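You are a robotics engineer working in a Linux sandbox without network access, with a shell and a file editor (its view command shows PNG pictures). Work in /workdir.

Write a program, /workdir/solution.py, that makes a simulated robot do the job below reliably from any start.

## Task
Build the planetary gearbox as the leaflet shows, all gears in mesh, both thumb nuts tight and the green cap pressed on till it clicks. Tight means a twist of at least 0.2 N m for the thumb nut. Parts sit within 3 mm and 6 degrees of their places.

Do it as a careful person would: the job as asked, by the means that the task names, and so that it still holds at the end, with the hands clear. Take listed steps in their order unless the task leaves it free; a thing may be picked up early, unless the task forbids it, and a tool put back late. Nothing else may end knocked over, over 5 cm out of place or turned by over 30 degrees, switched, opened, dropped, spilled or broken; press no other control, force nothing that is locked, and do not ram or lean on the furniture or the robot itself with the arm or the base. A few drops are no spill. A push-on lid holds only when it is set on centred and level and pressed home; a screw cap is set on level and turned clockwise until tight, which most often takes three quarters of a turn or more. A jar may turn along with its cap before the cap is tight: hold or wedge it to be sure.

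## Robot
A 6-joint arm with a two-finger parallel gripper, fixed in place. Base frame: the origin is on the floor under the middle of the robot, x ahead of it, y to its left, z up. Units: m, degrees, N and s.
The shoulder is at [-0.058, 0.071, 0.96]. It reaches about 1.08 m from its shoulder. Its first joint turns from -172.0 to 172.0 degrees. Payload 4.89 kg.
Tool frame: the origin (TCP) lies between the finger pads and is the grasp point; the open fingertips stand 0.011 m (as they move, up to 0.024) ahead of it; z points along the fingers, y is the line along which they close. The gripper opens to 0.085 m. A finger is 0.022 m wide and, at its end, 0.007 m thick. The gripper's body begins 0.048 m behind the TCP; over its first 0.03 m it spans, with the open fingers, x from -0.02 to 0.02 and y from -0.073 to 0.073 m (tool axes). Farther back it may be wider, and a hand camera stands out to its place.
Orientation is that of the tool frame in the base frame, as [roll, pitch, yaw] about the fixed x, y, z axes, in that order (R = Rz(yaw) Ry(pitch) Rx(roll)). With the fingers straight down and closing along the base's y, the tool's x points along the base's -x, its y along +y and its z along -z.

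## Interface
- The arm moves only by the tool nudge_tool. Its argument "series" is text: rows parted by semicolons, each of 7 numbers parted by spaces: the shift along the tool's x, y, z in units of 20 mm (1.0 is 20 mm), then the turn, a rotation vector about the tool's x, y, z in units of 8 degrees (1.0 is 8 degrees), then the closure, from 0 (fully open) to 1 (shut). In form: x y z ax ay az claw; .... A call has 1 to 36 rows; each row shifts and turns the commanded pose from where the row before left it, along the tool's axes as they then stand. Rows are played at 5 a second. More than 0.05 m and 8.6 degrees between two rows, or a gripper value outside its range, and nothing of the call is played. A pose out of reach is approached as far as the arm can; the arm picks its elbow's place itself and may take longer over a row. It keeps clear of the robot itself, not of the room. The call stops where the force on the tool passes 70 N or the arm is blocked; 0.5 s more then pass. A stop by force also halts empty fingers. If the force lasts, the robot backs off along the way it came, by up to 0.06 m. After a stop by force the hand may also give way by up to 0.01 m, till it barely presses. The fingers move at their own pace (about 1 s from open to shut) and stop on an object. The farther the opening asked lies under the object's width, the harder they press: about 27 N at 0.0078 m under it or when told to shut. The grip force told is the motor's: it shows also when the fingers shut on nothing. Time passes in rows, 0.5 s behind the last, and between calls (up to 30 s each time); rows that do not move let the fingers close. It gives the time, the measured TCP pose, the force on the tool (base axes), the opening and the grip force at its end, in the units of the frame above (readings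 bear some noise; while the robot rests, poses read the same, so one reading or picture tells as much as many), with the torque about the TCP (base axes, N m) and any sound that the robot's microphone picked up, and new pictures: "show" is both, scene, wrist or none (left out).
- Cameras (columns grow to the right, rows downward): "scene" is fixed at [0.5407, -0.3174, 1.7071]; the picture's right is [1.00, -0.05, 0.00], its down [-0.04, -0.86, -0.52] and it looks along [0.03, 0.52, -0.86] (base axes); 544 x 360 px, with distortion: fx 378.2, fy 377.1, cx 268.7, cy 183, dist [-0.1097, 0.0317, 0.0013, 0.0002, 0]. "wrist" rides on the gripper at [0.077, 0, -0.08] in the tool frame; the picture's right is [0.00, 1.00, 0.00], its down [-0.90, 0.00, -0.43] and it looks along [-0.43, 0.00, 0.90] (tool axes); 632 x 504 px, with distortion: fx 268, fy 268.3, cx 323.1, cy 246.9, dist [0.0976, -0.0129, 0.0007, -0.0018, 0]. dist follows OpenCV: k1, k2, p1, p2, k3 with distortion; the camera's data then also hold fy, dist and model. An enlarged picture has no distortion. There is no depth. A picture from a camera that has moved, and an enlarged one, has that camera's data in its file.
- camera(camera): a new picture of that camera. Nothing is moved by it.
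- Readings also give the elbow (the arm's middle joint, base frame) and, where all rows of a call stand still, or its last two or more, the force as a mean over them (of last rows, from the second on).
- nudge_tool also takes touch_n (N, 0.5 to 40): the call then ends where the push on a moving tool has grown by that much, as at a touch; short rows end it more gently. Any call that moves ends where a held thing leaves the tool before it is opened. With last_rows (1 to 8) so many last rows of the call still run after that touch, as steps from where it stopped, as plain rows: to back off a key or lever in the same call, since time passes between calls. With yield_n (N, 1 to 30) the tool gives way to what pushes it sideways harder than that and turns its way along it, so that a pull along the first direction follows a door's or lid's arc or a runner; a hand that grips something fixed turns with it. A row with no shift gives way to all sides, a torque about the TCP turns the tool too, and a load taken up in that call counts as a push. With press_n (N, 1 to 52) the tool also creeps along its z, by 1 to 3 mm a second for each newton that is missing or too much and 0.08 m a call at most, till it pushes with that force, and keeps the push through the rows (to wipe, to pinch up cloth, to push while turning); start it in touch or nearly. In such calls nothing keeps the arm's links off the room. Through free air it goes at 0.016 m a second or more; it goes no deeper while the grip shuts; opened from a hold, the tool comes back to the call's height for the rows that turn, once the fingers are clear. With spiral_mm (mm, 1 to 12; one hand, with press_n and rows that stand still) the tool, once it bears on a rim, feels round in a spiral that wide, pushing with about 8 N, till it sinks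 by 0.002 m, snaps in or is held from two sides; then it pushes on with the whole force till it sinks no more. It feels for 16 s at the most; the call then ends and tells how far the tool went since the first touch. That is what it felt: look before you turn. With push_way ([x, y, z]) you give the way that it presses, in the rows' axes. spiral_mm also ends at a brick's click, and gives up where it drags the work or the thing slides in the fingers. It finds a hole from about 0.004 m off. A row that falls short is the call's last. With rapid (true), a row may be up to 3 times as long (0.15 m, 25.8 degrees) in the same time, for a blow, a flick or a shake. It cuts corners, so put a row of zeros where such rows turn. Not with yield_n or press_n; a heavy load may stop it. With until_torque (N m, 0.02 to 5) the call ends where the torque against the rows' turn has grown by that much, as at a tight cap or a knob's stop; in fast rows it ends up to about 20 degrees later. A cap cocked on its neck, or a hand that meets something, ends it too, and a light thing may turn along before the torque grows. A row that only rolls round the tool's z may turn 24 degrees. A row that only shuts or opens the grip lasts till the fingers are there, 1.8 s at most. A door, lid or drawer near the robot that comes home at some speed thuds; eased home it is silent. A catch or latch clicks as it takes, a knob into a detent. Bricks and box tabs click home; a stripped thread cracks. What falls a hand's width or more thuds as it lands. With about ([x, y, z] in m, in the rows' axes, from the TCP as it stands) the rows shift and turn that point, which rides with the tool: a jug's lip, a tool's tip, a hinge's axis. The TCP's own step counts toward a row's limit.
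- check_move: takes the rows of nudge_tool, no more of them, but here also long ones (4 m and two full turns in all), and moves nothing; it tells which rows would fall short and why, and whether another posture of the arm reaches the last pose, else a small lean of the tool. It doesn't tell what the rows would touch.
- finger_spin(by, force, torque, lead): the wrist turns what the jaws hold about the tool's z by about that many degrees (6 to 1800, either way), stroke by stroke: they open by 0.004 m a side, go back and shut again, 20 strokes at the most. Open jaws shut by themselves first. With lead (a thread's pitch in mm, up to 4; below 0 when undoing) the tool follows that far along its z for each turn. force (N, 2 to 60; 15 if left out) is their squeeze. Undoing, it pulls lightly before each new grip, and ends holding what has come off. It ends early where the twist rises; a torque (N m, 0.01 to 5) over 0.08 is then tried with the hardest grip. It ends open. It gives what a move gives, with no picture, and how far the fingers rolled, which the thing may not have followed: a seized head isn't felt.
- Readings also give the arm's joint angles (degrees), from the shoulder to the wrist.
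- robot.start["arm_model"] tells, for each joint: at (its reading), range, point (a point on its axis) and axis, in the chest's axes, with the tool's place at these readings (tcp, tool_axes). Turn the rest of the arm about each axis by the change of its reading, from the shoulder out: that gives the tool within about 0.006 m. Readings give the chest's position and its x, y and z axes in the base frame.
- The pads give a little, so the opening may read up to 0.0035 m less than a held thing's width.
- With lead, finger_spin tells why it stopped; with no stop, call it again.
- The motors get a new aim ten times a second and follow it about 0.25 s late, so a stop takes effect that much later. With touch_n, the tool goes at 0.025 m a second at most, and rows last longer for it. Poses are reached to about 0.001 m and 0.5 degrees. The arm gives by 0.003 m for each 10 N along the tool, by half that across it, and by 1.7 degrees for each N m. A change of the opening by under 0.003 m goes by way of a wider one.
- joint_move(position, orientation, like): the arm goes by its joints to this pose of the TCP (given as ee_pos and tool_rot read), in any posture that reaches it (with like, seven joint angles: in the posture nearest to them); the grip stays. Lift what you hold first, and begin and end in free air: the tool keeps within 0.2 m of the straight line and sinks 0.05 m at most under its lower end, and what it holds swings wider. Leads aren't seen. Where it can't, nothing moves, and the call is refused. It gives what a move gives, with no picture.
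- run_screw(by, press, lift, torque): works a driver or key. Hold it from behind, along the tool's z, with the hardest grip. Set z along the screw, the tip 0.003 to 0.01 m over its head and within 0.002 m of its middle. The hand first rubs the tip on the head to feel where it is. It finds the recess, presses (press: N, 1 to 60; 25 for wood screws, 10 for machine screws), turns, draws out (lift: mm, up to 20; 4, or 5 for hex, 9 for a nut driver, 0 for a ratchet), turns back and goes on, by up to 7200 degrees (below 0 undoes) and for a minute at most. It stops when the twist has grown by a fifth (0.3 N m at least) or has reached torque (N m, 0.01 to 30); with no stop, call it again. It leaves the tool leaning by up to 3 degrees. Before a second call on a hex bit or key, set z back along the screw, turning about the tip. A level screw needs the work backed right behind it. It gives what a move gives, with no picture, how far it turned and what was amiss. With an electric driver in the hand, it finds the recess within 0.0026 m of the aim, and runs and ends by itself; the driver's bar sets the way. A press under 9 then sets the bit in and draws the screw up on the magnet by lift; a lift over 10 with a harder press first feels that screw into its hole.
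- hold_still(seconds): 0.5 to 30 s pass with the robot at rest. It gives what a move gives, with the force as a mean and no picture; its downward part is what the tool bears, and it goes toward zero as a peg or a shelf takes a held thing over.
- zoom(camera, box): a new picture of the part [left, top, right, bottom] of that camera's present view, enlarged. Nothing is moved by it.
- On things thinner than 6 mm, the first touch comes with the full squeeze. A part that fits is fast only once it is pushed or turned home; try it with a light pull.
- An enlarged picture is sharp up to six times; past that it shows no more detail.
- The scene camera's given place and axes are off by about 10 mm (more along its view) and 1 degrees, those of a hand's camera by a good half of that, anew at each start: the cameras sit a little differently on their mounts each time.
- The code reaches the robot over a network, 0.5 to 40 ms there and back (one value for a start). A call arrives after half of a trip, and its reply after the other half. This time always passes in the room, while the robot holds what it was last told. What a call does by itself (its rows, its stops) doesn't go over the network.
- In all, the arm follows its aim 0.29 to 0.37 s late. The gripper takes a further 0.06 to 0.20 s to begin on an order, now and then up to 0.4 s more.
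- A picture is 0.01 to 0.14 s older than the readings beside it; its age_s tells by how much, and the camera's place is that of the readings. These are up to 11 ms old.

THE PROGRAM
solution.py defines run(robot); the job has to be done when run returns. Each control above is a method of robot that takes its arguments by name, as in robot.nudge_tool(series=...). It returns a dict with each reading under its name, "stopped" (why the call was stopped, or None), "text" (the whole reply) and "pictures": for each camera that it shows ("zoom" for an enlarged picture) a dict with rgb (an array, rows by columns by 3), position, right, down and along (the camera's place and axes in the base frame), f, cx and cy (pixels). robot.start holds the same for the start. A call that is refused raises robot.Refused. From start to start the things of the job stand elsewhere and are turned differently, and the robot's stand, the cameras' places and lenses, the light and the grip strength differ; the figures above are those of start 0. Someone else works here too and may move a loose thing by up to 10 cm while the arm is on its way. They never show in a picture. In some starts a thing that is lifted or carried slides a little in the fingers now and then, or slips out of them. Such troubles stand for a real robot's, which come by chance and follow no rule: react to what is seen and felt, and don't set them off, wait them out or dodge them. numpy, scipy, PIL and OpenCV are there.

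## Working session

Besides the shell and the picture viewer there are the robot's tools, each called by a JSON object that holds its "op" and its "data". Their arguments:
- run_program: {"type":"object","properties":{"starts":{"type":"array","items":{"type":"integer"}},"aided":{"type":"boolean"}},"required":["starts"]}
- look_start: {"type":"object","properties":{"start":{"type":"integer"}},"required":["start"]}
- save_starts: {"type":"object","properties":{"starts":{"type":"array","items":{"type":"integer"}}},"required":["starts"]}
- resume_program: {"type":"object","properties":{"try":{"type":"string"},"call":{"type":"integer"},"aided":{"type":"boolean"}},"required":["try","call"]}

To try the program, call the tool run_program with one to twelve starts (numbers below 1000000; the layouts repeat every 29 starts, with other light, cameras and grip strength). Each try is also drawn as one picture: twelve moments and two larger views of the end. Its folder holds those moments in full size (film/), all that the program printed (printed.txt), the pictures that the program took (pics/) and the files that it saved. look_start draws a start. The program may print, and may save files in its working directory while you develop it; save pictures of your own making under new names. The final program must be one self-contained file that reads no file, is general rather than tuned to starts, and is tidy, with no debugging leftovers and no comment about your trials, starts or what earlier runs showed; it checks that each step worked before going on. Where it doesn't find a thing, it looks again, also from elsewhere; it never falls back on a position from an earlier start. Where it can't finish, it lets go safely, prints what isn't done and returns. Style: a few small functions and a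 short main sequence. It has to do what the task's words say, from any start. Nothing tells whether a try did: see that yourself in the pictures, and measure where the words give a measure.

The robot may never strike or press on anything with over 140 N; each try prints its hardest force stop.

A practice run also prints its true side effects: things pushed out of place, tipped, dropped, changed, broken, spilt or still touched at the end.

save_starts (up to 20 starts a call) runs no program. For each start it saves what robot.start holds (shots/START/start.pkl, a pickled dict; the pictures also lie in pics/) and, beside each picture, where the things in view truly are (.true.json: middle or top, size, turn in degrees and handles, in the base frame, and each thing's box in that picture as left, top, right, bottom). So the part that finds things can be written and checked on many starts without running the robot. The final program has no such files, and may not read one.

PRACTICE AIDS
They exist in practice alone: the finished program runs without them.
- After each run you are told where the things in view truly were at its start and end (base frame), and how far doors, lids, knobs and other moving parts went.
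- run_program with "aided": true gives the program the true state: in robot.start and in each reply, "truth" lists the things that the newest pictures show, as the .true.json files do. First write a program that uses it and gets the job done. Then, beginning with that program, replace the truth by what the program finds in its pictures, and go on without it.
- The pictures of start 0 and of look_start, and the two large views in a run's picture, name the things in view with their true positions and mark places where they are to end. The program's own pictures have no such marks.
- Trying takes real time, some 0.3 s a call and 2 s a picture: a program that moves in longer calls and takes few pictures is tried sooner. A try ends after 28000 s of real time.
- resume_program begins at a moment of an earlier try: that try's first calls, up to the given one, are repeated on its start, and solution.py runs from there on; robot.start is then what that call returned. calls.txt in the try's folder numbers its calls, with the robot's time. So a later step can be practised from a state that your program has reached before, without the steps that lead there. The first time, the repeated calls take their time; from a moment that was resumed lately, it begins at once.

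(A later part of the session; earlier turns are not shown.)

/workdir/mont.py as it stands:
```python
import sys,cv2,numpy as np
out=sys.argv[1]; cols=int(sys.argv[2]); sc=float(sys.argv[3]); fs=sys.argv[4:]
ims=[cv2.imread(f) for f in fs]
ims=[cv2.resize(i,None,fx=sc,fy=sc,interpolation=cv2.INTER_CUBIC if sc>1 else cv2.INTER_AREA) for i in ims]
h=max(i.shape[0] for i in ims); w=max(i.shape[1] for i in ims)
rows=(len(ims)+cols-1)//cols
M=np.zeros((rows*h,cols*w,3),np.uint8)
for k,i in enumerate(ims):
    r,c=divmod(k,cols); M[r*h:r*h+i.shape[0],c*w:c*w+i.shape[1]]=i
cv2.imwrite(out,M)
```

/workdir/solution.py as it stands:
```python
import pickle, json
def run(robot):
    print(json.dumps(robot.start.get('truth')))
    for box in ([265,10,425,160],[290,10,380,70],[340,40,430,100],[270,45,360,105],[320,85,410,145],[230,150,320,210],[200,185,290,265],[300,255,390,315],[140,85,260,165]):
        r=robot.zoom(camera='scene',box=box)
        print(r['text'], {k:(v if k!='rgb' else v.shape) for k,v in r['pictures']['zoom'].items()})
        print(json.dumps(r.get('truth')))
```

View /workdir/v/a.png

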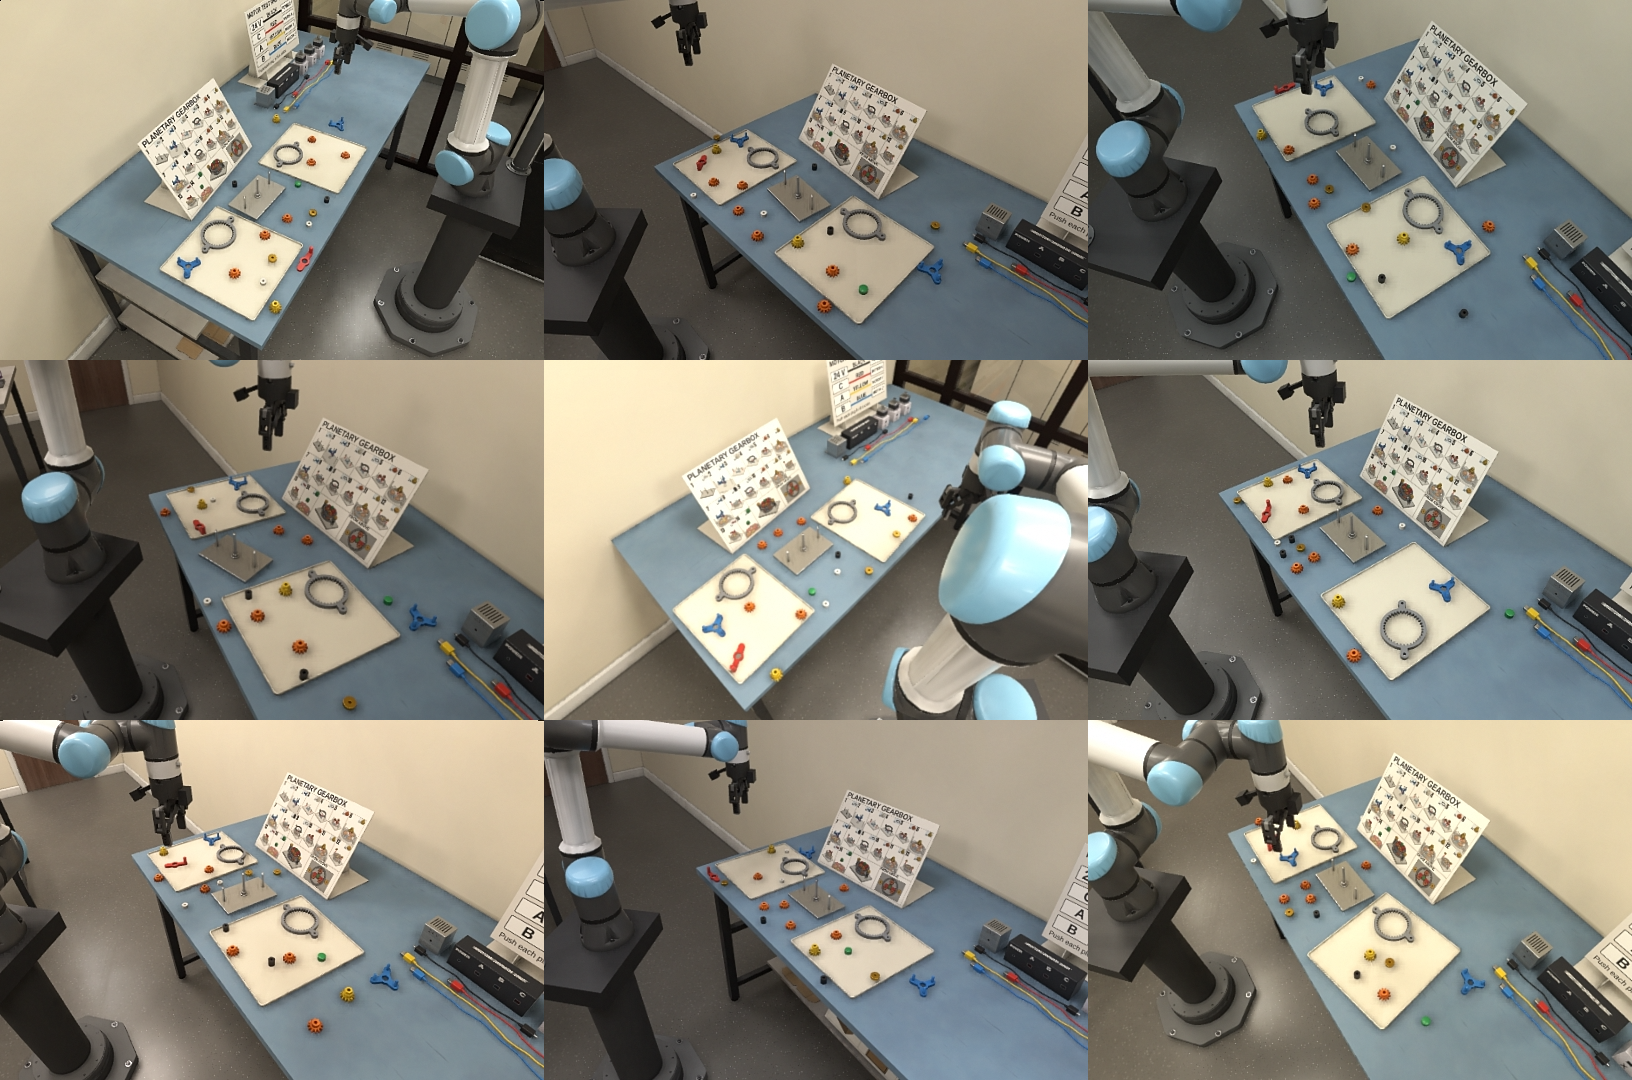

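View /workdir/v/b.png

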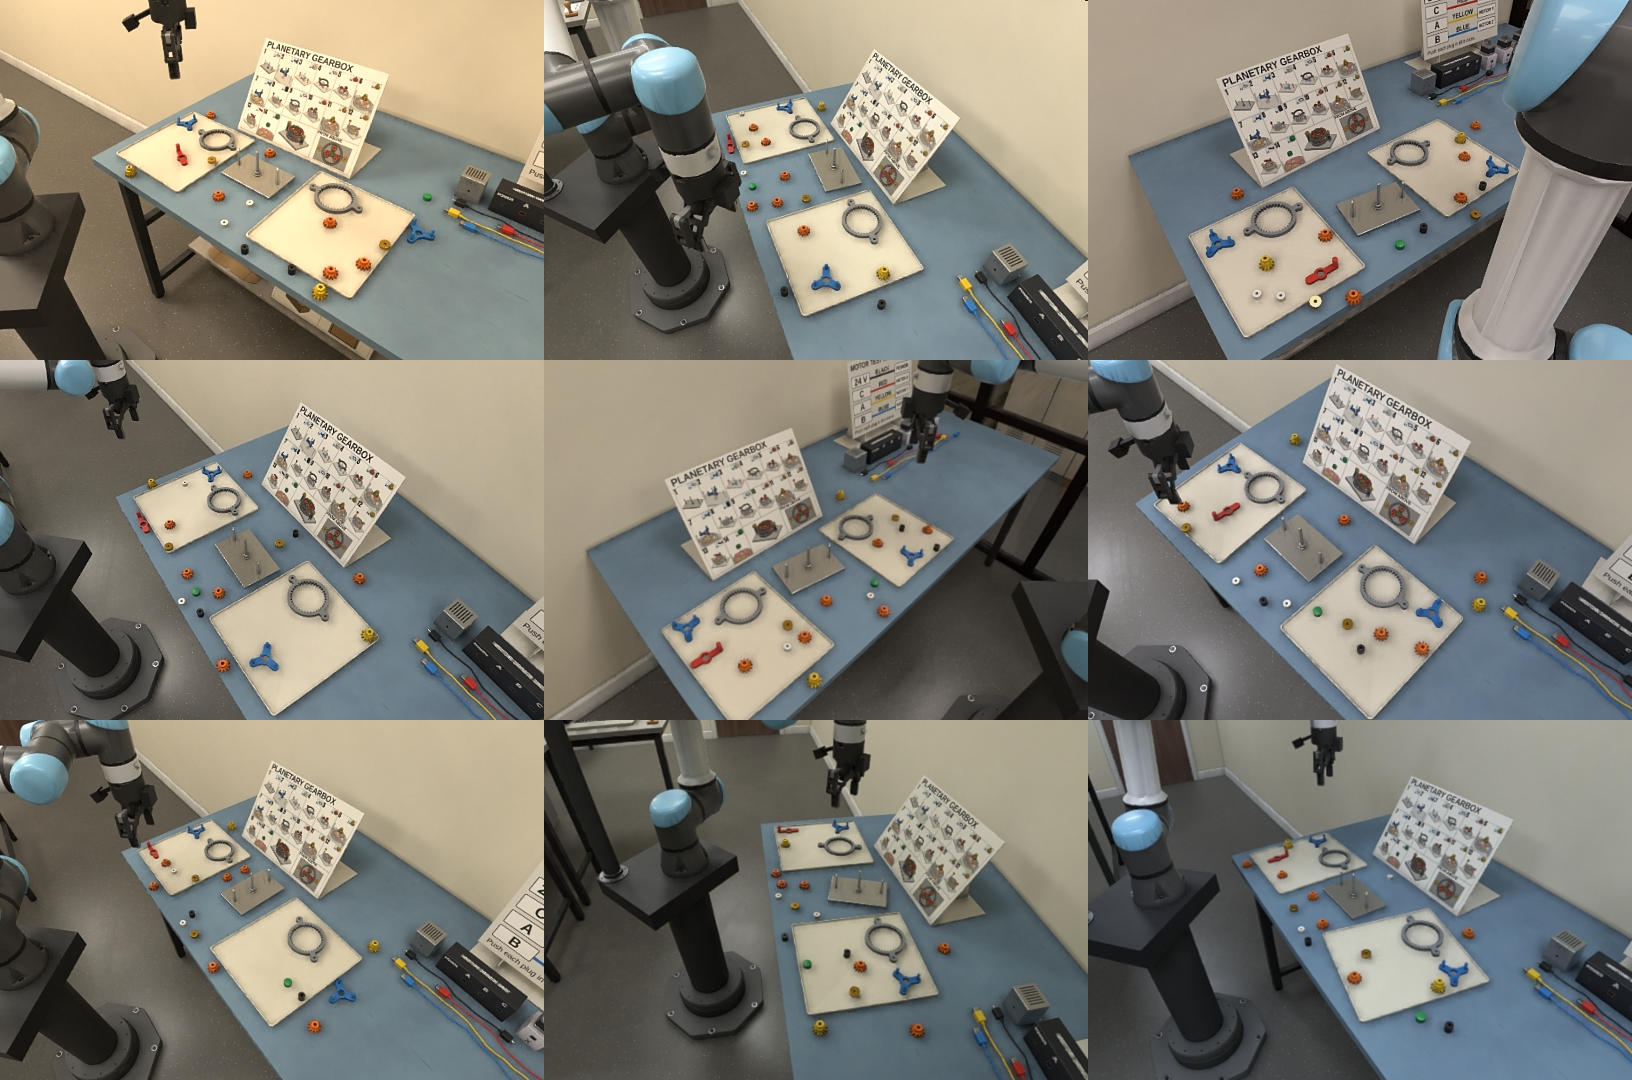

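```bash
cd /workdir; python3 - <<'E'
import json,glob,numpy as np,collections
S=collections.defaultdict(set)
allp=[]
for s in range(20):
    T={}
    for c in ('scene','wrist'):
        for t in json.load(open(f'shots/{s}/pics/000_{c}.true.json'))['things']:
            T[(t['name'],tuple(t['centre']))]=t
    b=[t for t in T.values() if t['name']=='gearbox base'][0]
    rs=[t for t in T.values() if t['name']=='ring gear']
    P=np.array([t['centre'] for t in T.values()])
    r=np.hypot(P[:,0],P[:,1])
    print(s,len(T),b['centre'],b['yaw'],b['foot_top_z'],[(t['centre'][:2],t['yaw']) for t in rs],'r %.2f %.2f'%(r.min(),r.max()), 'd %.2f'%np.hypot(*(P[:,:2]-b['centre'][:2]).T).max())
    for t in T.values():
        S[t['name']].add((tuple(t['size']),t['tilt'],tuple(t['foot_top_z']),tuple(sorted(set(t)-{'name','centre','size','yaw','tilt','foot_top_z','box'}))))
for k,v in S.items(): print(k,v)
E
pip list 2>/dev/null
```

```text
0 16 [0.613, 0.273, 0.785] -39.0 [0.74, 0.831] [([0.503, 0.477], -45.0), ([0.817, 0.163], -45.0)] r 0.44 1.04 d 0.45
1 16 [0.674, 0.381, 0.785] 86.0 [0.74, 0.831] [([0.693, 0.582], -90.0), ([0.688, 0.134], -90.0)] r 0.50 1.01 d 0.54
2 16 [0.597, 0.24, 0.785] -53.0 [0.74, 0.831] [([0.467, 0.442], -45.0), ([0.781, 0.128], -45.0)] r 0.37 0.95 d 0.44
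3 16 [0.564, 0.294, 0.785] -42.0 [0.74, 0.831] [([0.38, 0.419], -32.0), ([0.746, 0.163], -45.0)] r 0.38 0.94 d 0.50
4 16 [0.41, 0.212, 0.785] 159.0 [0.74, 0.831] [([0.36, 0.488], -45.0), ([0.675, 0.163], -45.0)] r 0.36 0.91 d 0.50
5 16 [0.625, 0.362, 0.785] -45.0 [0.74, 0.831] [([0.493, 0.571], -43.0), ([0.8, 0.219], -41.0)] r 0.48 0.88 d 0.49
6 16 [0.585, 0.317, 0.785] -45.0 [0.74, 0.831] [([0.467, 0.513], -45.0), ([0.759, 0.025], -83.0)] r 0.46 0.87 d 0.39
7 16 [0.655, 0.365, 0.785] -137.0 [0.74, 0.831] [([0.549, 0.597], -45.0), ([0.843, 0.276], -48.0)] r 0.53 1.09 d 0.50
8 16 [0.621, 0.352, 0.785] -45.0 [0.74, 0.831] [([0.506, 0.563], -46.0), ([0.817, 0.234], -45.0)] r 0.52 0.97 d 0.49
9 16 [0.656, 0.246, 0.785] -45.0 [0.74, 0.831] [([0.538, 0.442], -45.0), ([0.832, 0.132], -33.0)] r 0.43 1.06 d 0.47
10 16 [0.624, 0.212, 0.785] -45.0 [0.74, 0.831] [([0.511, 0.403], -45.0), ([0.817, 0.093], -45.0)] r 0.37 0.99 d 0.45
11 16 [0.636, 0.293, 0.785] 131.0 [0.74, 0.831] [([0.467, 0.442], -45.0), ([0.781, 0.128], -45.0)] r 0.42 0.90 d 0.46
12 16 [0.544, 0.339, 0.785] 127.0 [0.74, 0.831] [([0.467, 0.583], -45.0), ([0.777, 0.276], -44.0)] r 0.46 0.95 d 0.48
13 16 [0.628, 0.194, 0.785] -48.0 [0.74, 0.831] [([0.503, 0.407], -45.0), ([0.817, 0.093], -45.0)] r 0.46 0.96 d 0.46
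14 16 [0.733, -0.289, 0.785] -146.0 [0.74, 0.831] [([0.902, -0.149], -135.0), ([0.586, -0.468], -135.0)] r 0.51 1.04 d 0.41
15 16 [0.645, 0.241, 0.785] -47.0 [0.74, 0.831] [([0.529, 0.44], -42.0), ([0.841, 0.121], -47.0)] r 0.49 1.10 d 0.46
16 16 [0.624, 0.397, 0.785] 48.0 [0.74, 0.831] [([0.467, 0.583], -45.0), ([0.81, 0.233], 112.0)] r 0.48 0.91 d 0.48
17 16 [0.55, 0.259, 0.785] 26.0 [0.74, 0.831] [([0.369, 0.438], -149.0), ([0.711, 0.128], -45.0)] r 0.34 0.90 d 0.48
18 16 [0.585, 0.175, 0.785] -45.0 [0.74, 0.831] [([0.469, 0.382], -45.0), ([0.8, 0.05], -57.0)] r 0.33 0.93 d 0.49
19 16 [0.692, 0.219, 0.785] -42.0 [0.74, 0.831] [([0.563, 0.424], -46.0), ([0.887, 0.093], -45.0)] r 0.44 1.06 d 0.48
gearbox base {((0.176, 0.116, 0.091), 0, (0.74, 0.831), ())}
planet carrier {((0.07, 0.063, 0.028), 0, (0.74, 0.768), ()), ((0.07, 0.063, 0.028), 0, (0.744, 0.772), ())}
short spacer {((0.018, 0.018, 0.011), 0, (0.744, 0.755), ()), ((0.018, 0.018, 0.011), 0, (0.74, 0.751), ())}
ring gear {((0.16, 0.109, 0.011), 0, (0.744, 0.755), ())}
planet gear {((0.034, 0.034, 0.02), 0, (0.744, 0.764), ()), ((0.034, 0.034, 0.02), 0, (0.74, 0.76), ())}
sun gear {((0.034, 0.034, 0.029), 0, (0.74, 0.769), ()), ((0.034, 0.034, 0.029), 0, (0.744, 0.773), ())}
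long spacer {((0.018, 0.018, 0.018), 0, (0.74, 0.758), ()), ((0.018, 0.018, 0.018), 0, (0.744, 0.762), ())}
```

View /workdir/runs/002_start0/film.png

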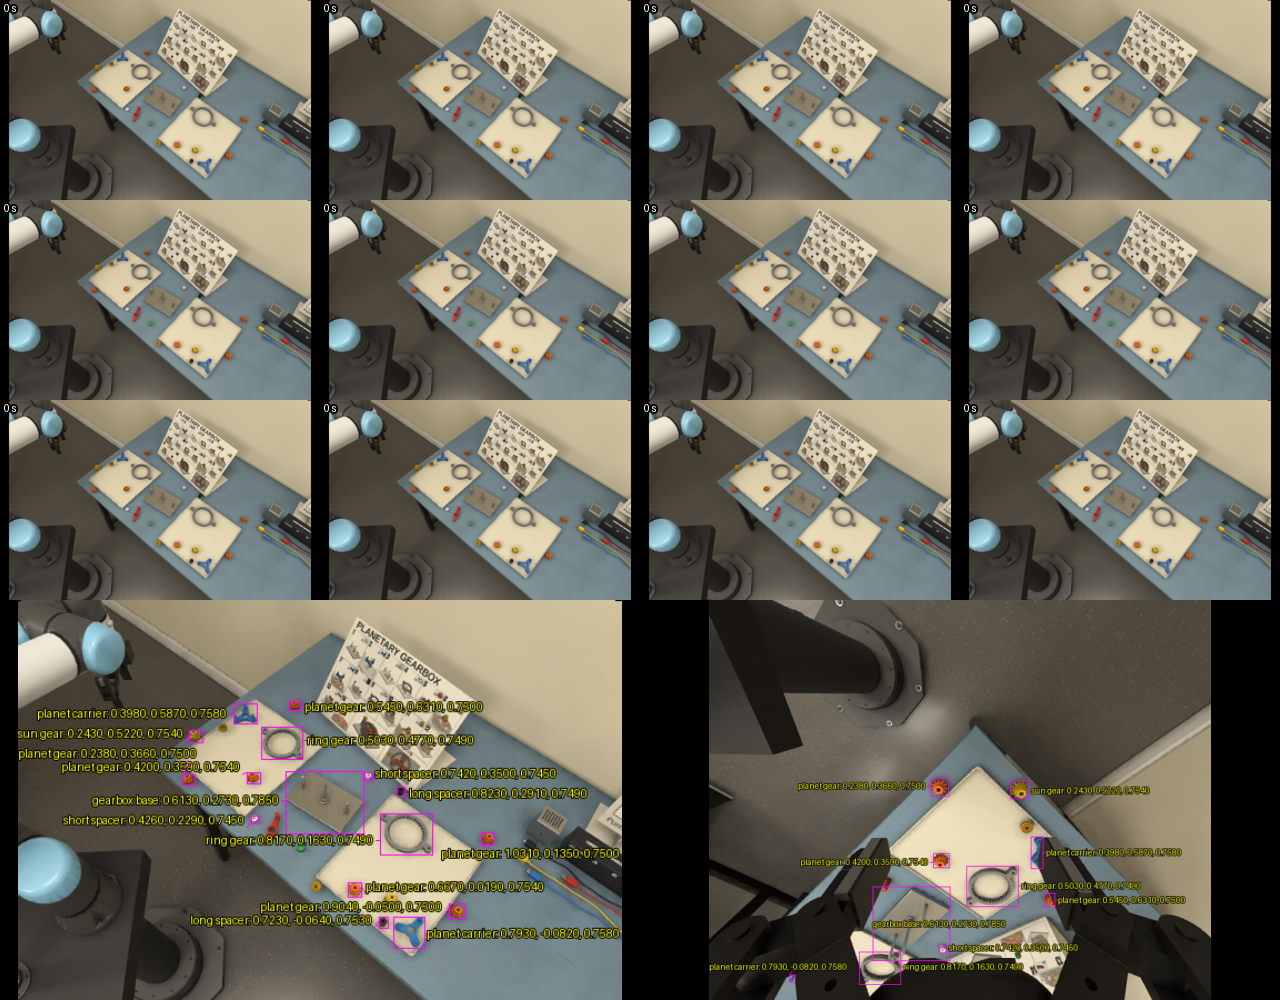

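```bash
cd /workdir; mkdir -p x; cat > x/lib0.py <<'E'
import numpy as np, pickle, time, json, os
from scipy.spatial.transform import Rotation as Rot
def down(yaw):
    # tool pointing down; tool x (camera side) points along azimuth yaw
    c,s=np.cos(np.radians(yaw)),np.sin(np.radians(yaw))
    return np.array([[c,s,0],[s,-c,0],[0,0,-1.]])
class Arm:
    def __init__(s,robot):
        s.r=robot; s.take(robot.start); s.claw=0; s.log=[]
        s.cp,s.cR=s.p.copy(),s.R.copy()
    def take(s,d):
        s.last=d
        s.p=np.array(d['ee_pos']); s.R=Rot.from_euler('xyz',d['tool_rot'],degrees=True).as_matrix()
        return d
    def rows(s,p0,R0,p1,R1,claw,step=0.04,astep=8):
        rv=Rot.from_matrix(R0.T@R1).as_rotvec()
        n=int(max(1,np.ceil(np.linalg.norm(p1-p0)/step),np.ceil(np.degrees(np.linalg.norm(rv))/astep)))
        out=[]
        for i in range(n):
            R=R0@Rot.from_rotvec(rv*i/n).as_matrix()
            out.append([*(R.T@(p1-p0)/n/0.02),*(np.degrees(rv)/n/8),claw])
        return out
    def play(s,rows,**k):
        for i in range(0,len(rows),36):
            t=time.time()
            d=s.take(s.r.nudge_tool(series=';'.join(' '.join('%.5f'%v for v in r) for r in rows[i:i+36]),**k))
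            s.dt=time.time()-t
            if d['stopped']: print('STOP',d['stopped']); break
        return d
    def go(s,p,R=None,claw=None,step=0.04,**k):
        p=np.array(p,float); R=s.R if R is None else R
        if claw is not None: s.claw=claw
        d=s.play(s.rows(s.p,s.R,p,R,s.claw,step),**k)
        print('go',np.round(p,4),'err mm',np.round((s.p-p)*1e3,1),'deg',np.round(np.degrees(Rot.from_matrix(s.R@R.T).as_rotvec()),2),'t',d['time_s'],'real %.1f'%s.dt,d['ft_force'],d['wrist_torque'],d['width'],d['joint angles'])
        return d
    def shot(s,name,P=None,half=None):
        if P is None:
            d=s.r.camera(camera='wrist'); pic=d['pictures']['wrist']
            s.cam=pic; s.camrel=(s.R.T@(pic['position']-s.p),s.R.T@np.array([pic['right'],pic['down'],pic['along']]).T)
        else:
            import cv2
            pic=s.cam
            C=s.p+s.R@s.camrel[0]; Rc=s.R@s.camrel[1]
            q=Rc.T@(np.array(P)-C)
            uv=cv2.projectPoints(q[None],np.zeros(3),np.zeros(3),np.array([[pic['f'],0,pic['cx']],[0,pic['fy'],pic['cy']],[0,0,1]]),np.array(pic['dist']))[0].ravel()
            h=max(42,half/q[2]*268); w=h*632/504
            box=[int(max(0,uv[0]-w)),int(max(0,uv[1]-h)),int(min(632,uv[0]+w)),int(min(504,uv[1]+h))]
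            t=time.time()
            d=s.r.zoom(camera='wrist',box=box); pic=d['pictures']['zoom']
            print(name,box,pic['f'],pic['cx'],pic['cy'],pic['rgb'].shape,'real %.1f'%(time.time()-t),[k for k in d])
        s.log.append(dict(name=name,pic=pic,p=s.p.copy(),R=s.R.copy(),q=s.last['joint angles'],width=s.last['width']))
        return pic
    def save(s):
        pickle.dump(s.log,open('log.pkl','wb'))
E
cat > x/e1.py <<'E'
def run(robot):
    print(os.getcwd(), os.listdir('.'))
    a=Arm(robot); a.shot('start')
    def look(name,P,yaw,h,half,off=0.077):
        R=down(yaw); P=np.array(P)
        p=P-R[:,0]*off+[0,0,h]
        a.go([a.p[0],a.p[1],max(a.p[2],0.88)])
        a.go([p[0],p[1],max(p[2],0.88)],R)
        a.go(p,R); a.go(p,R)
        a.shot(name,P,half)
    try:
        for name,P,h,half in [('planet',[0.42,0.359,0.754],0.05,0.022),('sun',[0.243,0.522,0.754],0.05,0.022),('carrier',[0.398,0.587,0.755],0.06,0.045),('ring',[0.503,0.477,0.75],0.09,0.08),('short',[0.426,0.229,0.745],0.05,0.02),('long',[0.723,-0.064,0.753],0.05,0.02)]:
            look(name,P,225,h,half)
            look(name,P,225,h,half,0.0)
            a.shot(name+'_full')
            look(name,P,135,h,half,0.0)
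        P=[0.613,0.273,0.785]
        look('base',P,225,0.11,0.09,0); a.shot('base_full')
        print(a.last['text'])
    finally:
        a.save()
E
cat x/lib0.py x/e1.py > solution.py
```

```text
(no output)
```

{"op": "run_program", "data": {"starts": [0], "aided": true}}

```text
start 0: the program ran to its end; ended at 105 s after 103 calls; force stops 0; side effects: none; picture: runs/003_start0/film.png
truly, at the start (base frame, m): gearbox base middle [0.613, 0.273, 0.785], turned -39.0 degrees; planet carrier middle [0.398, 0.587, 0.758], turned -120.0 degrees; short spacer middle [0.742, 0.35, 0.745], turned 7.0 degrees; short spacer middle [0.426, 0.229, 0.745], turned -129.0 degrees; ring gear middle [0.503, 0.477, 0.749], turned -45.0 degrees; planet gear middle [0.545, 0.631, 0.75], turned 22.0 degrees; planet gear middle [0.42, 0.359, 0.754], turned 158.0 degrees; planet gear middle [0.238, 0.366, 0.75], turned -2.0 degrees; sun gear middle [0.243, 0.522, 0.754], turned -86.0 degrees; planet carrier middle [0.793, -0.082, 0.758], turned -49.0 degrees; long spacer middle [0.723, -0.064, 0.753], turned 163.0 degrees; long spacer middle [0.823, 0.291, 0.749], turned 109.0 degrees; ring gear middle [0.817, 0.163, 0.749], turned -45.0 degrees; planet gear middle [0.904, -0.05, 0.75], turned 167.0 degrees; planet gear middle [0.667, 0.019, 0.754], turned -48.0 degrees; planet gear middle [1.031, 0.135, 0.75], turned -63.0 degrees
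truly, at the end (base frame, m): gearbox base middle [0.613, 0.273, 0.785], turned -39.0 degrees; planet carrier middle [0.398, 0.587, 0.758], turned -120.0 degrees; short spacer middle [0.742, 0.35, 0.745], turned 7.0 degrees; short spacer middle [0.426, 0.229, 0.745], turned -129.0 degrees; ring gear middle [0.503, 0.477, 0.749], turned -45.0 degrees; planet gear middle [0.545, 0.631, 0.75], turned 22.0 degrees; planet gear middle [0.42, 0.359, 0.754], turned 158.0 degrees; planet gear middle [0.238, 0.366, 0.75], turned -2.0 degrees; planet carrier middle [0.793, -0.082, 0.758], turned -49.0 degrees; long spacer middle [0.723, -0.064, 0.753], turned 163.0 degrees; long spacer middle [0.823, 0.291, 0.749], turned 109.0 degrees; ring gear middle [0.817, 0.163, 0.749], turned -45.0 degrees; planet gear middle [0.904, -0.05, 0.75], turned 167.0 degrees; planet gear middle [0.667, 0.019, 0.754], turned -48.0 degrees; planet gear middle [1.031, 0.135, 0.75], turned -63.0 degrees; sun gear middle [0.75, -0.013, 0.758], turned 31.0 degrees
, 89.9, -62.3]
go [ 0.723 -0.064  0.803] err mm [0.9 0.4 1.2] deg [ 0.07  0.07 -0.4 ] t 93.3 real 1.2 [-0.3, 0.4, -1.0] [-0.02, 0.03, -0.04] 0.0852 [-17.1, 36.8, 0.0, 93.5, 130.2, 89.9, -61.7]
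long [272, 228, 377, 312] 1619.1 307.2 113.8 (504, 632, 3) real 0.9 ['stopped', 'text', '6.04 times; it has an f, cx and cy of its own', 'truth', 'pictures']
go [ 0.7239 -0.0636  0.88  ] err mm [1.  0.  1.6] deg [-0.   -0.28 -0.  ] t 94.4 real 0.8 [0.7, 0.0, 1.1] [0.01, -0.01, 0.0] 0.0852 [-17.1, 30.8, 0.0, 90.2, 121.1, 89.9, -61.7]
go [ 0.723 -0.064  0.88 ] err mm [0.3 0.4 2.2] deg [-0.28 -0.   -0.  ] t 97.5 real 2.0 [0.2, -0.2, -0.4] [-0.02, 0.02, -0.01] 0.0852 [-17.0, 30.6, 0.0, 90.3, 121.1, 90.2, 28.0]
go [ 0.723 -0.064  0.803] err mm [ 1.9 -0.8 -0.6] deg [ 0.28  0.14 -0.  ] t 98.6 real 1.5 [0.4, 0.1, -0.2] [0.02, 0.01, -0.02] 0.0852 [-17.2, 37.1, 0.0, 93.2, 130.1, 89.7, 27.8]
go [ 0.723 -0.064  0.803] err mm [-0.3  0.2 -0.1] deg [-0.14  0.14 -0.  ] t 99.5 real 0.7 [0.6, 0.6, -0.5] [-0.01, 0.01, 0.05] 0.0852 [-17.0, 36.8, 0.0, 93.8, 130.5, 90.2, 28.0]
long [272, 232, 377, 316] 1619.1 307.2 89.9 (504, 632, 3) real 1.2 ['stopped', 'text', '6.04 times; it has an f, cx and cy of its own', 'truth', 'pictures']
go [ 0.7227 -0.0638  0.88  ] err mm [-2.7 -1.8 -0.9] deg [-0.07 -0.07  0.  ] t 100.6 real 0.8 [0.5, 0.3, -0.2] [0.02, -0.01, 0.02] 0.0852 [-17.3, 30.5, 0.0, 91.0, 121.5, 90.2, 27.7]
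go [0.613 0.273 0.895] err mm [-0.6  4.2  0.2] deg [-0.21 -0.35 -0.  ] t 103.7 real 2.3 [1.0, -0.6, -0.2] [0.0, 0.0, 0.01] 0.0852 [14.3, 23.9, 0.0, 98.7, 123.0, 90.3, -30.7]
go [0.613 0.273 0.895] err mm [ 0.  -1.1  0.2] deg [0.42 0.14 0.  ] t 104.5 real 1.3 [-0.4, -0.3, -0.1] [-0.01, 0.0, -0.03] 0.0852 [13.5, 23.8, 0.0, 98.9, 122.6, 89.6, -31.5]
go [0.613 0.273 0.895] err mm [ 0.2 -0.2  0.3] deg [-0.14  0.14  0.  ] t 105.4 real 0.6 [-0.8, 0.1, 0.9] [0.0, 0.05, 0.02] 0.0852 [13.8, 23.9, 0.0, 98.6, 122.3, 90.1, -31.2]
base [176, 114, 472, 350] 583.9 313.3 283.1 (504, 632, 3) real 1.2 ['stopped', 'text', '2.18 times; it has an f, cx and cy of its own', 'truth', 'pictures']
time_s: 105.4
ee_pos: [0.6132, 0.2728, 0.8953]
tool_rot: [-180.0, -0.2, -135.0]
ft_force: [-0.8, 0.1, 0.9]
wrist_torque: [0.0, 0.05, 0.02]
width: 0.0852
grip_force: 0.0
joint angles: [13.8, 23.9, 0.0, 98.6, 122.3, 90.1, -31.2]
elbow: [0.2284, 0.048, 1.3463]
joints allow a turn about the tool's z of: [200.0, -140.0]
chest position: [0.0, -0.0001, 0.9599]
chest axes: [[1.0, 0.0, 0.0], [0.0, 1.0, 0.0], [0.0, 0.0, 1.0]]
```

```bash
cd /workdir; ls runs/*; cut -c1-250 runs/003*/printed.txt | head -60
```

```text
runs/002_start0:
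calls.txt
film
film.png
pics
printed.txt
solution.py

runs/003_start0:
calls.txt
film
film.png
log.pkl
pics
printed.txt
solution.py
/workdir/runs/003_start0 ['.link', 'solution.py', 'printed.txt', 'pics']
go [0.1537 0.4182 1.0445] err mm [0.  0.  0.1] deg [0. 0. 0.] t 0.9 real 0.6 [-0.8, -0.9, 0.5] [-0.01, 0.02, 0.01] 0.0852 [59.2, -10.0, 0.0, 113.6, 103.6, 90.0, 59.1]
go [0.4744 0.4134 0.88  ] err mm [ 4.2  0.6 -1.7] deg [ 0.07 -0.07 -0.1 ] t 3.8 real 2.1 [-0.6, -1.3, 0.6] [-0.02, 0.05, 0.01] 0.0852 [31.5, 21.9, 0.0, 104.8, 126.7, 89.9, -13.4]
go [0.4744 0.4134 0.804 ] err mm [-2.5 -0.  -0.4] deg [ 0.14 -0.   -0.1 ] t 4.9 real 0.8 [-0.1, -0.1, -0.7] [0.02, -0.02, -0.01] 0.0852 [31.8, 28.4, 0.0, 109.0, 137.4, 89.8, -13.1]
go [0.4744 0.4134 0.804 ] err mm [-0.3  0.2  0.1] deg [-0.28 -0.    0.4 ] t 5.8 real 0.7 [0.0, -0.3, -0.1] [-0.02, -0.02, -0.02] 0.0852 [31.8, 28.6, 0.0, 108.4, 136.8, 90.2, -13.5]
planet [263, 67, 389, 167] 1361.8 300.8 892.4 (504, 632, 3) real 1.7 ['stopped', 'text', '5.08 times; it has an f, cx and cy of its own', 'truth', 'pictures']
go [0.4741 0.4136 0.88  ] err mm [2.  0.5 1.2] deg [0. 0. 0.] t 6.9 real 0.8 [-0.1, -0.2, 0.2] [-0.01, 0.0, -0.01] 0.0852 [31.8, 21.6, 0.0, 104.6, 126.1, 90.2, -13.6]
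go [0.42  0.359 0.88 ] err mm [ 0.5 -1.7 -1. ] deg [ 0.35 -0.07 -0.1 ] t 8.0 real 0.7 [-0.6, 0.4, -0.4] [-0.01, 0.02, 0.02] 0.0852 [29.3, 12.3, 0.0, 118.2, 130.7, 89.7, -15.6]
go [0.42  0.359 0.804] err mm [-1.9 -0.5  0.6] deg [-0.35  0.07 -0.1 ] t 9.1 real 0.9 [-0.4, -0.5, 0.5] [-0.02, 0.0, 0.0] 0.0852 [29.8, 20.7, 0.0, 121.6, 142.2, 90.3, -15.1]
go [0.42  0.359 0.804] err mm [-0.8  0.5 -0.5] deg [-0.28  0.   -0.1 ] t 10.0 real 0.7 [-0.2, 0.1, -0.9] [0.02, 0.0, -0.02] 0.0852 [29.8, 21.0, 0.0, 121.5, 142.4, 90.2, -15.0]
planet [270, 231, 376, 315] 1604.0 316.1 97.3 (504, 632, 3) real 1.1 ['stopped', 'text', '5.99 times; it has an f, cx and cy of its own', 'truth', 'pictures']
go [0.4192 0.3595 0.88  ] err mm [-1.8  0.6 -0.5] deg [ 0.57 -0.14  0.  ] t 11.1 real 0.8 [0.8, -0.6, 0.7] [-0.01, 0.0, -0.01] 0.0852 [29.8, 12.2, 0.0, 118.3, 130.7, 89.8, -15.1]
go [0.42  0.359 0.88 ] err mm [ 0.3 -0.9  1.4] deg [-0.28  0.14  0.2 ] t 14.2 real 2.6 [0.5, 0.5, -0.3] [0.0, -0.01, -0.02] 0.0852 [29.6, 12.3, 0.0, 117.6, 129.7, 90.2, 74.4]
go [0.42  0.359 0.804] err mm [-0.4 -2.1  1.6] deg [-0.07  0.07 -0.1 ] t 15.3 real 0.8 [-0.3, -0.9, -0.5] [-0.01, -0.02, 0.0] 0.0852 [29.5, 20.6, 0.0, 121.8, 142.3, 90.1, 74.6]
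go [0.42  0.359 0.804] err mm [ 1.1  0.9 -0.6] deg [-0.07 -0.07  0.  ] t 16.2 real 0.8 [0.3, -0.1, 0.2] [0.0, -0.02, 0.0] 0.0852 [29.7, 21.2, 0.0, 121.4, 142.5, 90.1, 74.8]
planet [269, 231, 374, 315] 1619.1 325.1 95.9 (504, 632, 3) real 1.4 ['stopped', 'text', '6.04 times; it has an f, cx and cy of its own', 'truth', 'pictures']
go [0.4211 0.3599 0.88  ] err mm [-0.4  1.3  0.2] deg [ 0.07 -0.07 -0.1 ] t 17.3 real 0.7 [0.2, 0.1, -0.2] [0.01, -0.02, -0.02] 0.0852 [29.9, 12.6, 0.0, 117.6, 130.3, 90.0, 74.9]
go [0.2974 0.5764 0.88  ] err mm [-2.2  0.1 -0.4] deg [ 0.   -0.14  0.2 ] t 20.4 real 2.0 [-0.3, -0.3, 0.4] [0.03, 0.0, -0.03] 0.0852 [55.4, 25.7, 0.0, 98.7, 124.4, 90.1, 10.2]
go [0.2974 0.5764 0.804 ] err mm [ 0.2 -2.4  1.4] deg [0.  0.  0.1] t 21.4 real 0.9 [0.6, -0.5, -0.6] [0.0, -0.01, -0.04] 0.0852 [55.1, 32.0, 0.0, 102.2, 134.2, 90.0, 10.0]
go [0.2974 0.5764 0.804 ] err mm [-0.6  0.8 -0.6] deg [ 0.07 -0.07  0.1 ] t 22.3 real 1.4 [0.0, 0.3, 0.0] [0.0, 0.0, 0.02] 0.0852 [55.3, 32.4, 0.0, 101.8, 134.3, 90.0, 10.2]
sun [259, 67, 386, 168] 1351.1 318.4 884.9 (504, 632, 3) real 1.0 ['stopped', 'text', '5.04 times; it has an f, cx and cy of its own', 'truth', 'pictures']
go [0.2968 0.5772 0.88  ] err mm [ 2.8 -1.1 -0.6] deg [0. 0. 0.] t 23.4 real 0.8 [1.1, 0.0, 0.2] [-0.03, -0.02, 0.0] 0.0852 [55.0, 25.8, 0.0, 98.5, 124.5, 90.0, 9.9]
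go [0.243 0.522 0.88 ] err mm [-0.1  2.1  1.7] deg [ 0.21  0.35 -0.4 ] t 24.5 real 0.7 [-0.7, -0.9, -0.1] [0.02, -0.01, 0.02] 0.0852 [56.6, 17.7, 0.0, 110.2, 127.9, 89.6, 12.0]
go [0.243 0.522 0.804] err mm [ 0.1  0.9 -1.6] deg [-0.07 -0.07  0.2 ] t 25.6 real 0.7 [0.2, -0.1, 0.4] [-0.04, 0.0, 0.0] 0.0852 [56.8, 25.6, 0.0, 114.0, 139.6, 90.1, 11.6]
go [0.243 0.522 0.804] err mm [-0.1 -0.2  0.3] deg [-0.07 -0.07  0.2 ] t 26.5 real 0.7 [0.1, -0.3, 0.9] [-0.03, 0.01, -0.03] 0.0852 [56.7, 25.3, 0.0, 114.2, 139.5, 90.1, 11.5]
sun [272, 231, 377, 315] 1619.1 307.2 95.9 (504, 632, 3) real 1.6 ['stopped', 'text', '6.04 times; it has an f, cx and cy of its own', 'truth', 'pictures']
go [0.2429 0.5218 0.88  ] err mm [-0.9  0.7  0.8] deg [0.14 0.   0.  ] t 27.6 real 0.8 [0.6, -0.2, 0.4] [-0.01, -0.01, -0.01] 0.0852 [56.8, 17.6, 0.0, 110.6, 128.3, 90.1, 11.7]
go [0.243 0.522 0.88 ] err mm [ 1.2 -1.3 -1.4] deg [-0.14  0.14 -0.4 ] t 30.7 real 2.5 [-0.5, 0.5, 0.2] [-0.01, 0.02, 0.0] 0.0852 [56.5, 17.8, 0.0, 110.7, 128.3, 90.0, 101.9]
go [0.243 0.522 0.804] err mm [-1.1 -1.4 -1.1] deg [-0.21  0.07  0.1 ] t 31.8 real 0.9 [0.3, 0.1, 0.2] [-0.03, -0.02, 0.01] 0.0852 [56.7, 25.4, 0.0, 114.3, 139.5, 90.0, 101.6]
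go [0.243 0.522 0.804] err mm [ 0.   0.5 -0.3] deg [-0.07  0.07  0.1 ] t 32.7 real 1.2 [-0.1, -0.1, 0.6] [-0.03, 0.01, -0.01] 0.0852 [56.7, 25.5, 0.0, 113.9, 139.3, 90.0, 101.6]
sun [270, 232, 376, 316] 1604.0 316.1 91.4 (504, 632, 3) real 1.0 ['stopped', 'text', '5.99 times; it has an f, cx and cy of its own', 'truth', 'pictures']
go [0.243  0.5225 0.88  ] err mm [2.5 0.  3.4] deg [ 0.28 -0.14  0.1 ] t 33.8 real 0.9 [-0.2, -0.1, 0.0] [-0.02, 0.02, 0.0] 0.0852 [56.4, 17.4, 0.0, 110.4, 128.0, 90.0, 101.3]
go [0.4524 0.6414 0.88  ] err mm [-1.1 -0.5 -5.2] deg [-0.14  0.28 -0.1 ] t 36.9 real 2.2 [-0.1, 0.3, -0.2] [0.01, 0.02, -0.03] 0.0852 [48.3, 41.6, 0.0, 72.5, 113.8, 89.9, 3.4]
go [0.4524 0.6414 0.815 ] err mm [-1.  -0.9  0.1] deg [-0.14 -0.28 -0.1 ] t 38.0 real 1.3 [-0.1, 0.0, -0.3] [0.02, 0.0, -0.04] 0.0852 [48.4, 45.4, 0.0, 75.6, 121.1, 90.3, 3.5]
go [0.4524 0.6414 0.815 ] err mm [0.1 1.2 0.8] deg [ 0.35  0.07 -0.1 ] t 38.9 real 0.8 [-0.7, -0.4, 0.8] [0.06, -0.01, -0.03] 0.0852 [48.2, 45.5, 0.0, 75.3, 120.9, 89.7, 3.3]
carrier [201, 20, 441, 211] 719.9 320.5 587.5 (504, 632, 3) real 1.0 ['stopped', 'text', '2.69 times; it has an f, cx and cy of its own', 'truth', 'pictures']
go [0.4525 0.6426 0.88  ] err mm [-1.   0.2  1.2] deg [-0.07 -0.07 -0.  ] t 40.0 real 0.7 [-0.9, 0.7, 0.6] [0.03, -0.01, -0.02] 0.0852 [48.3, 41.2, 0.0, 72.3, 113.8, 89.8, 3.5]
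go [0.398 0.587 0.88 ] err mm [ 1.8  1.3 -1.3] deg [-0.07 -0.07 -0.1 ] t 41.0 real 0.7 [0.0, 0.6, 0.6] [0.04, -0.01, -0.03] 0.0852 [48.6, 32.4, 0.0, 87.9, 120.3, 90.1, 3.7]
go [0.398 0.587 0.815] err mm [1.2 0.6 2. ] deg [-0.21  0.07 -0.1 ] t 42.1 real 0.6 [-1.1, 0.1, 0.3] [-0.02, 0.01, 0.02] 0.0852 [48.7, 37.0, 0.0, 90.7, 127.5, 90.1, 3.8]
go [0.398 0.587 0.815] err mm [-0.4 -0.2 -0.2] deg [0.35 0.07 0.4 ] t 43.0 real 1.1 [1.0, -0.4, -0.1] [0.02, 0.01, -0.04] 0.0852 [48.6, 36.9, 0.0, 91.5, 128.6, 89.8, 3.2]
carrier [228, 189, 418, 340] 902.8 315.7 194.3 (504, 632, 3) real 0.9 ['stopped', 'text', '3.37 times; it has an f, cx and cy of its own', 'truth', 'pictures']
go [0.3976 0.5868 0.88  ] err mm [-2.6  0.1  1. ] deg [-0.07 -0.07 -0.  ] t 44.2 real 0.9 [-0.4, -0.7, 0.5] [-0.01, -0.01, 0.02] 0.0852 [48.8, 31.7, 0.0, 88.8, 120.8, 89.8, 3.4]
go [0.398 0.587 0.88 ] err mm [ 1.3 -0.9 -0.6] deg [-0.   -0.14 -0.1 ] t 47.2 real 2.3 [-0.1, -0.9, -0.4] [-0.02, -0.02, -0.01] 0.0852 [48.6, 32.1, 0.0, 88.4, 120.6, 90.1, 93.7]
go [0.398 0.587 0.815] err mm [-0.5 -0.8  0.4] deg [-0.28 -0.   -0.  ] t 48.3 real 1.6 [0.4, 0.4, -0.3] [-0.03, 0.04, 0.0] 0.0852 [48.7, 36.9, 0.0, 91.2, 127.9, 90.2, 93.8]
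go [0.398 0.587 0.815] err mm [ 0.3  0.1 -0.7] deg [ 0.28  0.   -0.  ] t 49.2 real 0.7 [-1.2, -0.2, -1.1] [0.05, 0.0, -0.02] 0.0852 [48.6, 37.0, 0.0, 91.3, 128.5, 89.8, 93.6]
carrier [227, 188, 418, 341] 892.5 317.3 195.1 (504, 632, 3) real 1.0 ['stopped', 'text', '3.33 times; it has an f, cx and cy of its own', 'truth', 'pictures']
go [0.3983 0.5871 0.88  ] err mm [ 0.9 -0.2  0.5] deg [0. 0. 0.] t 50.3 real 0.9 [0.6, -0.2, -0.4] [-0.01, -0.03, 0.0] 0.0852 [48.5, 32.0, 0.0, 88.4, 120.6, 89.8, 93.6]
go [0.5574 0.5314 0.88  ] err mm [ 1.  -0.7 -0.8] deg [-0.28  0.42  0.2 ] t 53.4 real 2.3 [1.2, -0.6, 0.9] [-0.02, 0.0, 0.01] 0.0852 [36.2, 38.6, 0.0, 77.2, 115.2, 90.0, -9.0]
go [0.5574 0.5314 0.84  ] err mm [-1.3  2.5  0.5] deg [ 0.14 -0.14  0.1 ] t 54.3 real 1.2 [-0.1, 0.0, 0.1] [0.0, -0.01, -0.02] 0.0852 [36.5, 40.9, 0.0, 79.7, 120.7, 90.0, -8.6]
go [0.5574 0.5314 0.84  ] err mm [ 0.5 -0.8 -0.9] deg [ 0.14 -0.14 -0.4 ] t 55.2 real 0.7 [0.3, 0.2, -0.2] [-0.01, -0.02, 0.0] 0.0852 [36.2, 40.8, 0.0, 80.0, 121.0, 89.9, -8.4]
ring [147, 0, 501, 259] 496.5 313.4 445.0 (504, 632, 3) real 0.9 ['stopped', 'text', '1.85 times; it has an f, cx and cy of its own', 'truth', 'pictures']
go [0.5579 0.5306 0.88  ] err mm [ 0.5  1.2 -1.7] deg [0. 0. 0.] t 56.3 real 0.6 [-0.4, -0.1, 0.5] [-0.03, 0.0, 0.0] 0.0852 [36.2, 38.3, 0.0, 77.9, 116.5, 90.0, -8.4]
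go [0.503 0.477 0.88 ] err mm [-1.6 -2.7  1.3] deg [ 0.21 -0.07  0.1 ] t 57.4 real 0.8 [-0.3, -0.3, 0.3] [-0.02, 0.0, -0.01] 0.0852 [35.1, 28.4, 0.0, 94.1, 122.8, 89.9, -10.1]
go [0.503 0.477 0.84 ] err mm [ 2.1 -1.1  0.6] deg [-0.42 -0.    0.1 ] t 58.5 real 0.8 [0.8, 0.3, -0.3] [0.03, 0.02, 0.01] 0.0852 [35.2, 32.2, 0.0, 95.0, 126.9, 90.3, -10.0]
go [0.503 0.477 0.84 ] err mm [-0.8  0.8  0.7] deg [0.14 0.   0.1 ] t 59.4 real 1.3 [-0.2, 0.3, -0.5] [-0.01, 0.0, 0.01] 0.0852 [35.3, 32.0, 0.0, 95.4, 127.5, 89.9, -9.8]
ring [177, 127, 466, 357] 598.4 318.4 262.7 (504, 632, 3) real 0.9 ['stopped', 'text', '2.23 times; it has an f, cx and cy of its own', 'truth', 'pictures']
go [0.5022 0.4778 0.88  ] err mm [-2.1  1.8  2.2] deg [-0.07 -0.07 -0.  ] t 60.3 real 0.7 [-0.4, -0.3, 0.2] [0.0, -0.04, 0.01] 0.0852 [35.5, 28.7, 0.0, 93.4, 122.3, 89.9, -9.6]
go [0.503 0.477 0.88 ] err mm [ 0.9 -0.8 -2.3] deg [-0.07  0.07 -0.2 ] t 63.4 real 2.3 [-0.6, 0.7, 0.1] [-0.01, -0.01, -0.01] 0.0852 [35.1, 29.2, 0.0, 93.4, 122.5, 90.0, 80.4]
go [0.503 0.477 0.84 ] err mm [ 0.1 -0.6  0.8] deg [-0.07  0.07 -0.2 ] t 64.2 real 0.6 [-0.3, -0.2, 0.3] [0.02, -0.02, -0.02] 0.0852 [35.2, 32.0, 0.0, 95.3, 127.2, 90.0, 80.4]
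go [0.503 0.477 0.84 ] err mm [ 0.   0.5 -0.4] deg [-0.07  0.07  0.3 ] t 65.1 real 1.4 [-0.6, 0.3, 0.3] [-0.01, 0.02, 0.0] 0.0852 [35.3, 32.2, 0.0, 95.2, 127.3, 90.0, 80.0]
```

```bash
cd /workdir; python3 - <<'E'
import pickle,cv2,numpy as np
from scipy.spatial.transform import Rotation as Rot
L=pickle.load(open('runs/003_start0/log.pkl','rb'))
for i,l in enumerate(L):
    p=l['pic']; cv2.imwrite(f'v/e{i:02d}.png',p['rgb'][:,:,::-1])
    Rc=np.array([p['right'],p['down'],p['along']]).T
    print(i,l['name'],np.round(l['R'].T@(p['position']-l['p'])*1e3,2),np.round(Rot.from_matrix(l['R'].T@Rc).as_euler('xyz',degrees=True),3),p['age_s'])
E
python3 mont.py v/a.png 3 0.9 v/e0[124568].png;  python3 mont.py v/b.png 3 0.9 v/e09.png v/e1[02346].png; python3 mont.py v/c.png 3 0.9 v/e1[789].png v/e2[256].png
```

```text
0 start [ 77.1  -1.2 -79. ] [-2.5486e+01  4.9000e-02  8.9953e+01] 0.027
1 planet [ 77.99  -0.94 -79.03] [-2.5449e+01  3.0000e-03  8.9971e+01] 0.033
2 planet [ 77.84  -0.91 -78.93] [-2.5529e+01  8.0000e-03  8.9975e+01] 0.031
3 planet_full [ 77.84  -0.91 -78.83] [-2.5528e+01  8.0000e-03  8.9977e+01] 0.028
4 planet [ 76.16  -0.92 -78.93] [-2.5421e+01  3.4000e-02  9.0003e+01] 0.028
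5 sun [ 78.21  -0.85 -78.84] [-2.5502e+01  2.0000e-02  8.9969e+01] 0.037
6 sun [ 78.    -0.64 -78.9 ] [-2.5530e+01  4.6000e-02  9.0019e+01] 0.035
7 sun_full [ 78.    -0.64 -79.  ] [-2.5530e+01  4.6000e-02  9.0019e+01] 0.032
8 sun [ 76.3   -0.92 -78.8 ] [-2.5526e+01 -3.9000e-02  8.9904e+01] 0.032
9 carrier [ 78.    -0.92 -79.08] [-2.5460e+01  1.0000e-03  8.9973e+01] 0.041
10 carrier [ 77.8   -0.46 -78.98] [-2.5505e+01 -3.9000e-02  8.9937e+01] 0.039
11 carrier_full [ 77.8   -0.46 -78.98] [-2.5505e+01 -3.9000e-02  8.9937e+01] 0.036
12 carrier [ 76.22  -0.57 -78.74] [-2.5514e+01 -1.2000e-02  8.9989e+01] 0.046
13 ring [ 77.93  -0.83 -79.07] [-2.5493e+01  5.9000e-02  8.9928e+01] 0.022
14 ring [ 77.86  -0.93 -78.94] [-2.5524e+01 -2.9000e-02  8.9945e+01] 0.053
15 ring_full [ 77.86  -0.93 -78.94] [-2.5524e+01 -2.9000e-02  8.9945e+01] 0.05
16 ring [ 76.16  -0.8  -79.2 ] [-2.5487e+01  2.8000e-02  8.9928e+01] 0.049
17 short [ 77.72  -0.92 -78.97] [-2.5457e+01 -2.7000e-02  8.9960e+01] 0.026
18 short [ 77.64  -0.69 -79.06] [-2.5449e+01 -2.4000e-02  8.9912e+01] 0.024
19 short_full [ 77.64  -0.69 -79.06] [-2.5449e+01 -2.3000e-02  8.9914e+01] 0.02
20 short [ 76.02  -0.95 -79.  ] [-2.5427e+01  3.1000e-02  8.9926e+01] 0.021
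21 long [ 77.85  -0.92 -78.9 ] [-2.5514e+01  5.0000e-03  8.9955e+01] 0.031
22 long [ 78.06  -0.97 -78.8 ] [-2.5516e+01  4.8000e-02  8.9948e+01] 0.028
23 long_full [ 78.06  -0.97 -78.8 ] [-2.5512e+01  5.0000e-02  8.9947e+01] 0.048
24 long [ 76.23  -0.98 -78.9 ] [-2.5533e+01 -1.8000e-02  8.9941e+01] 0.048
25 base [ 77.77  -0.71 -78.93] [-2.5471e+01 -2.0000e-03  9.0001e+01] 0.025
26 base_full [ 77.77  -0.71 -78.93] [-2.5471e+01 -2.0000e-03  9.0001e+01] 0.045
```

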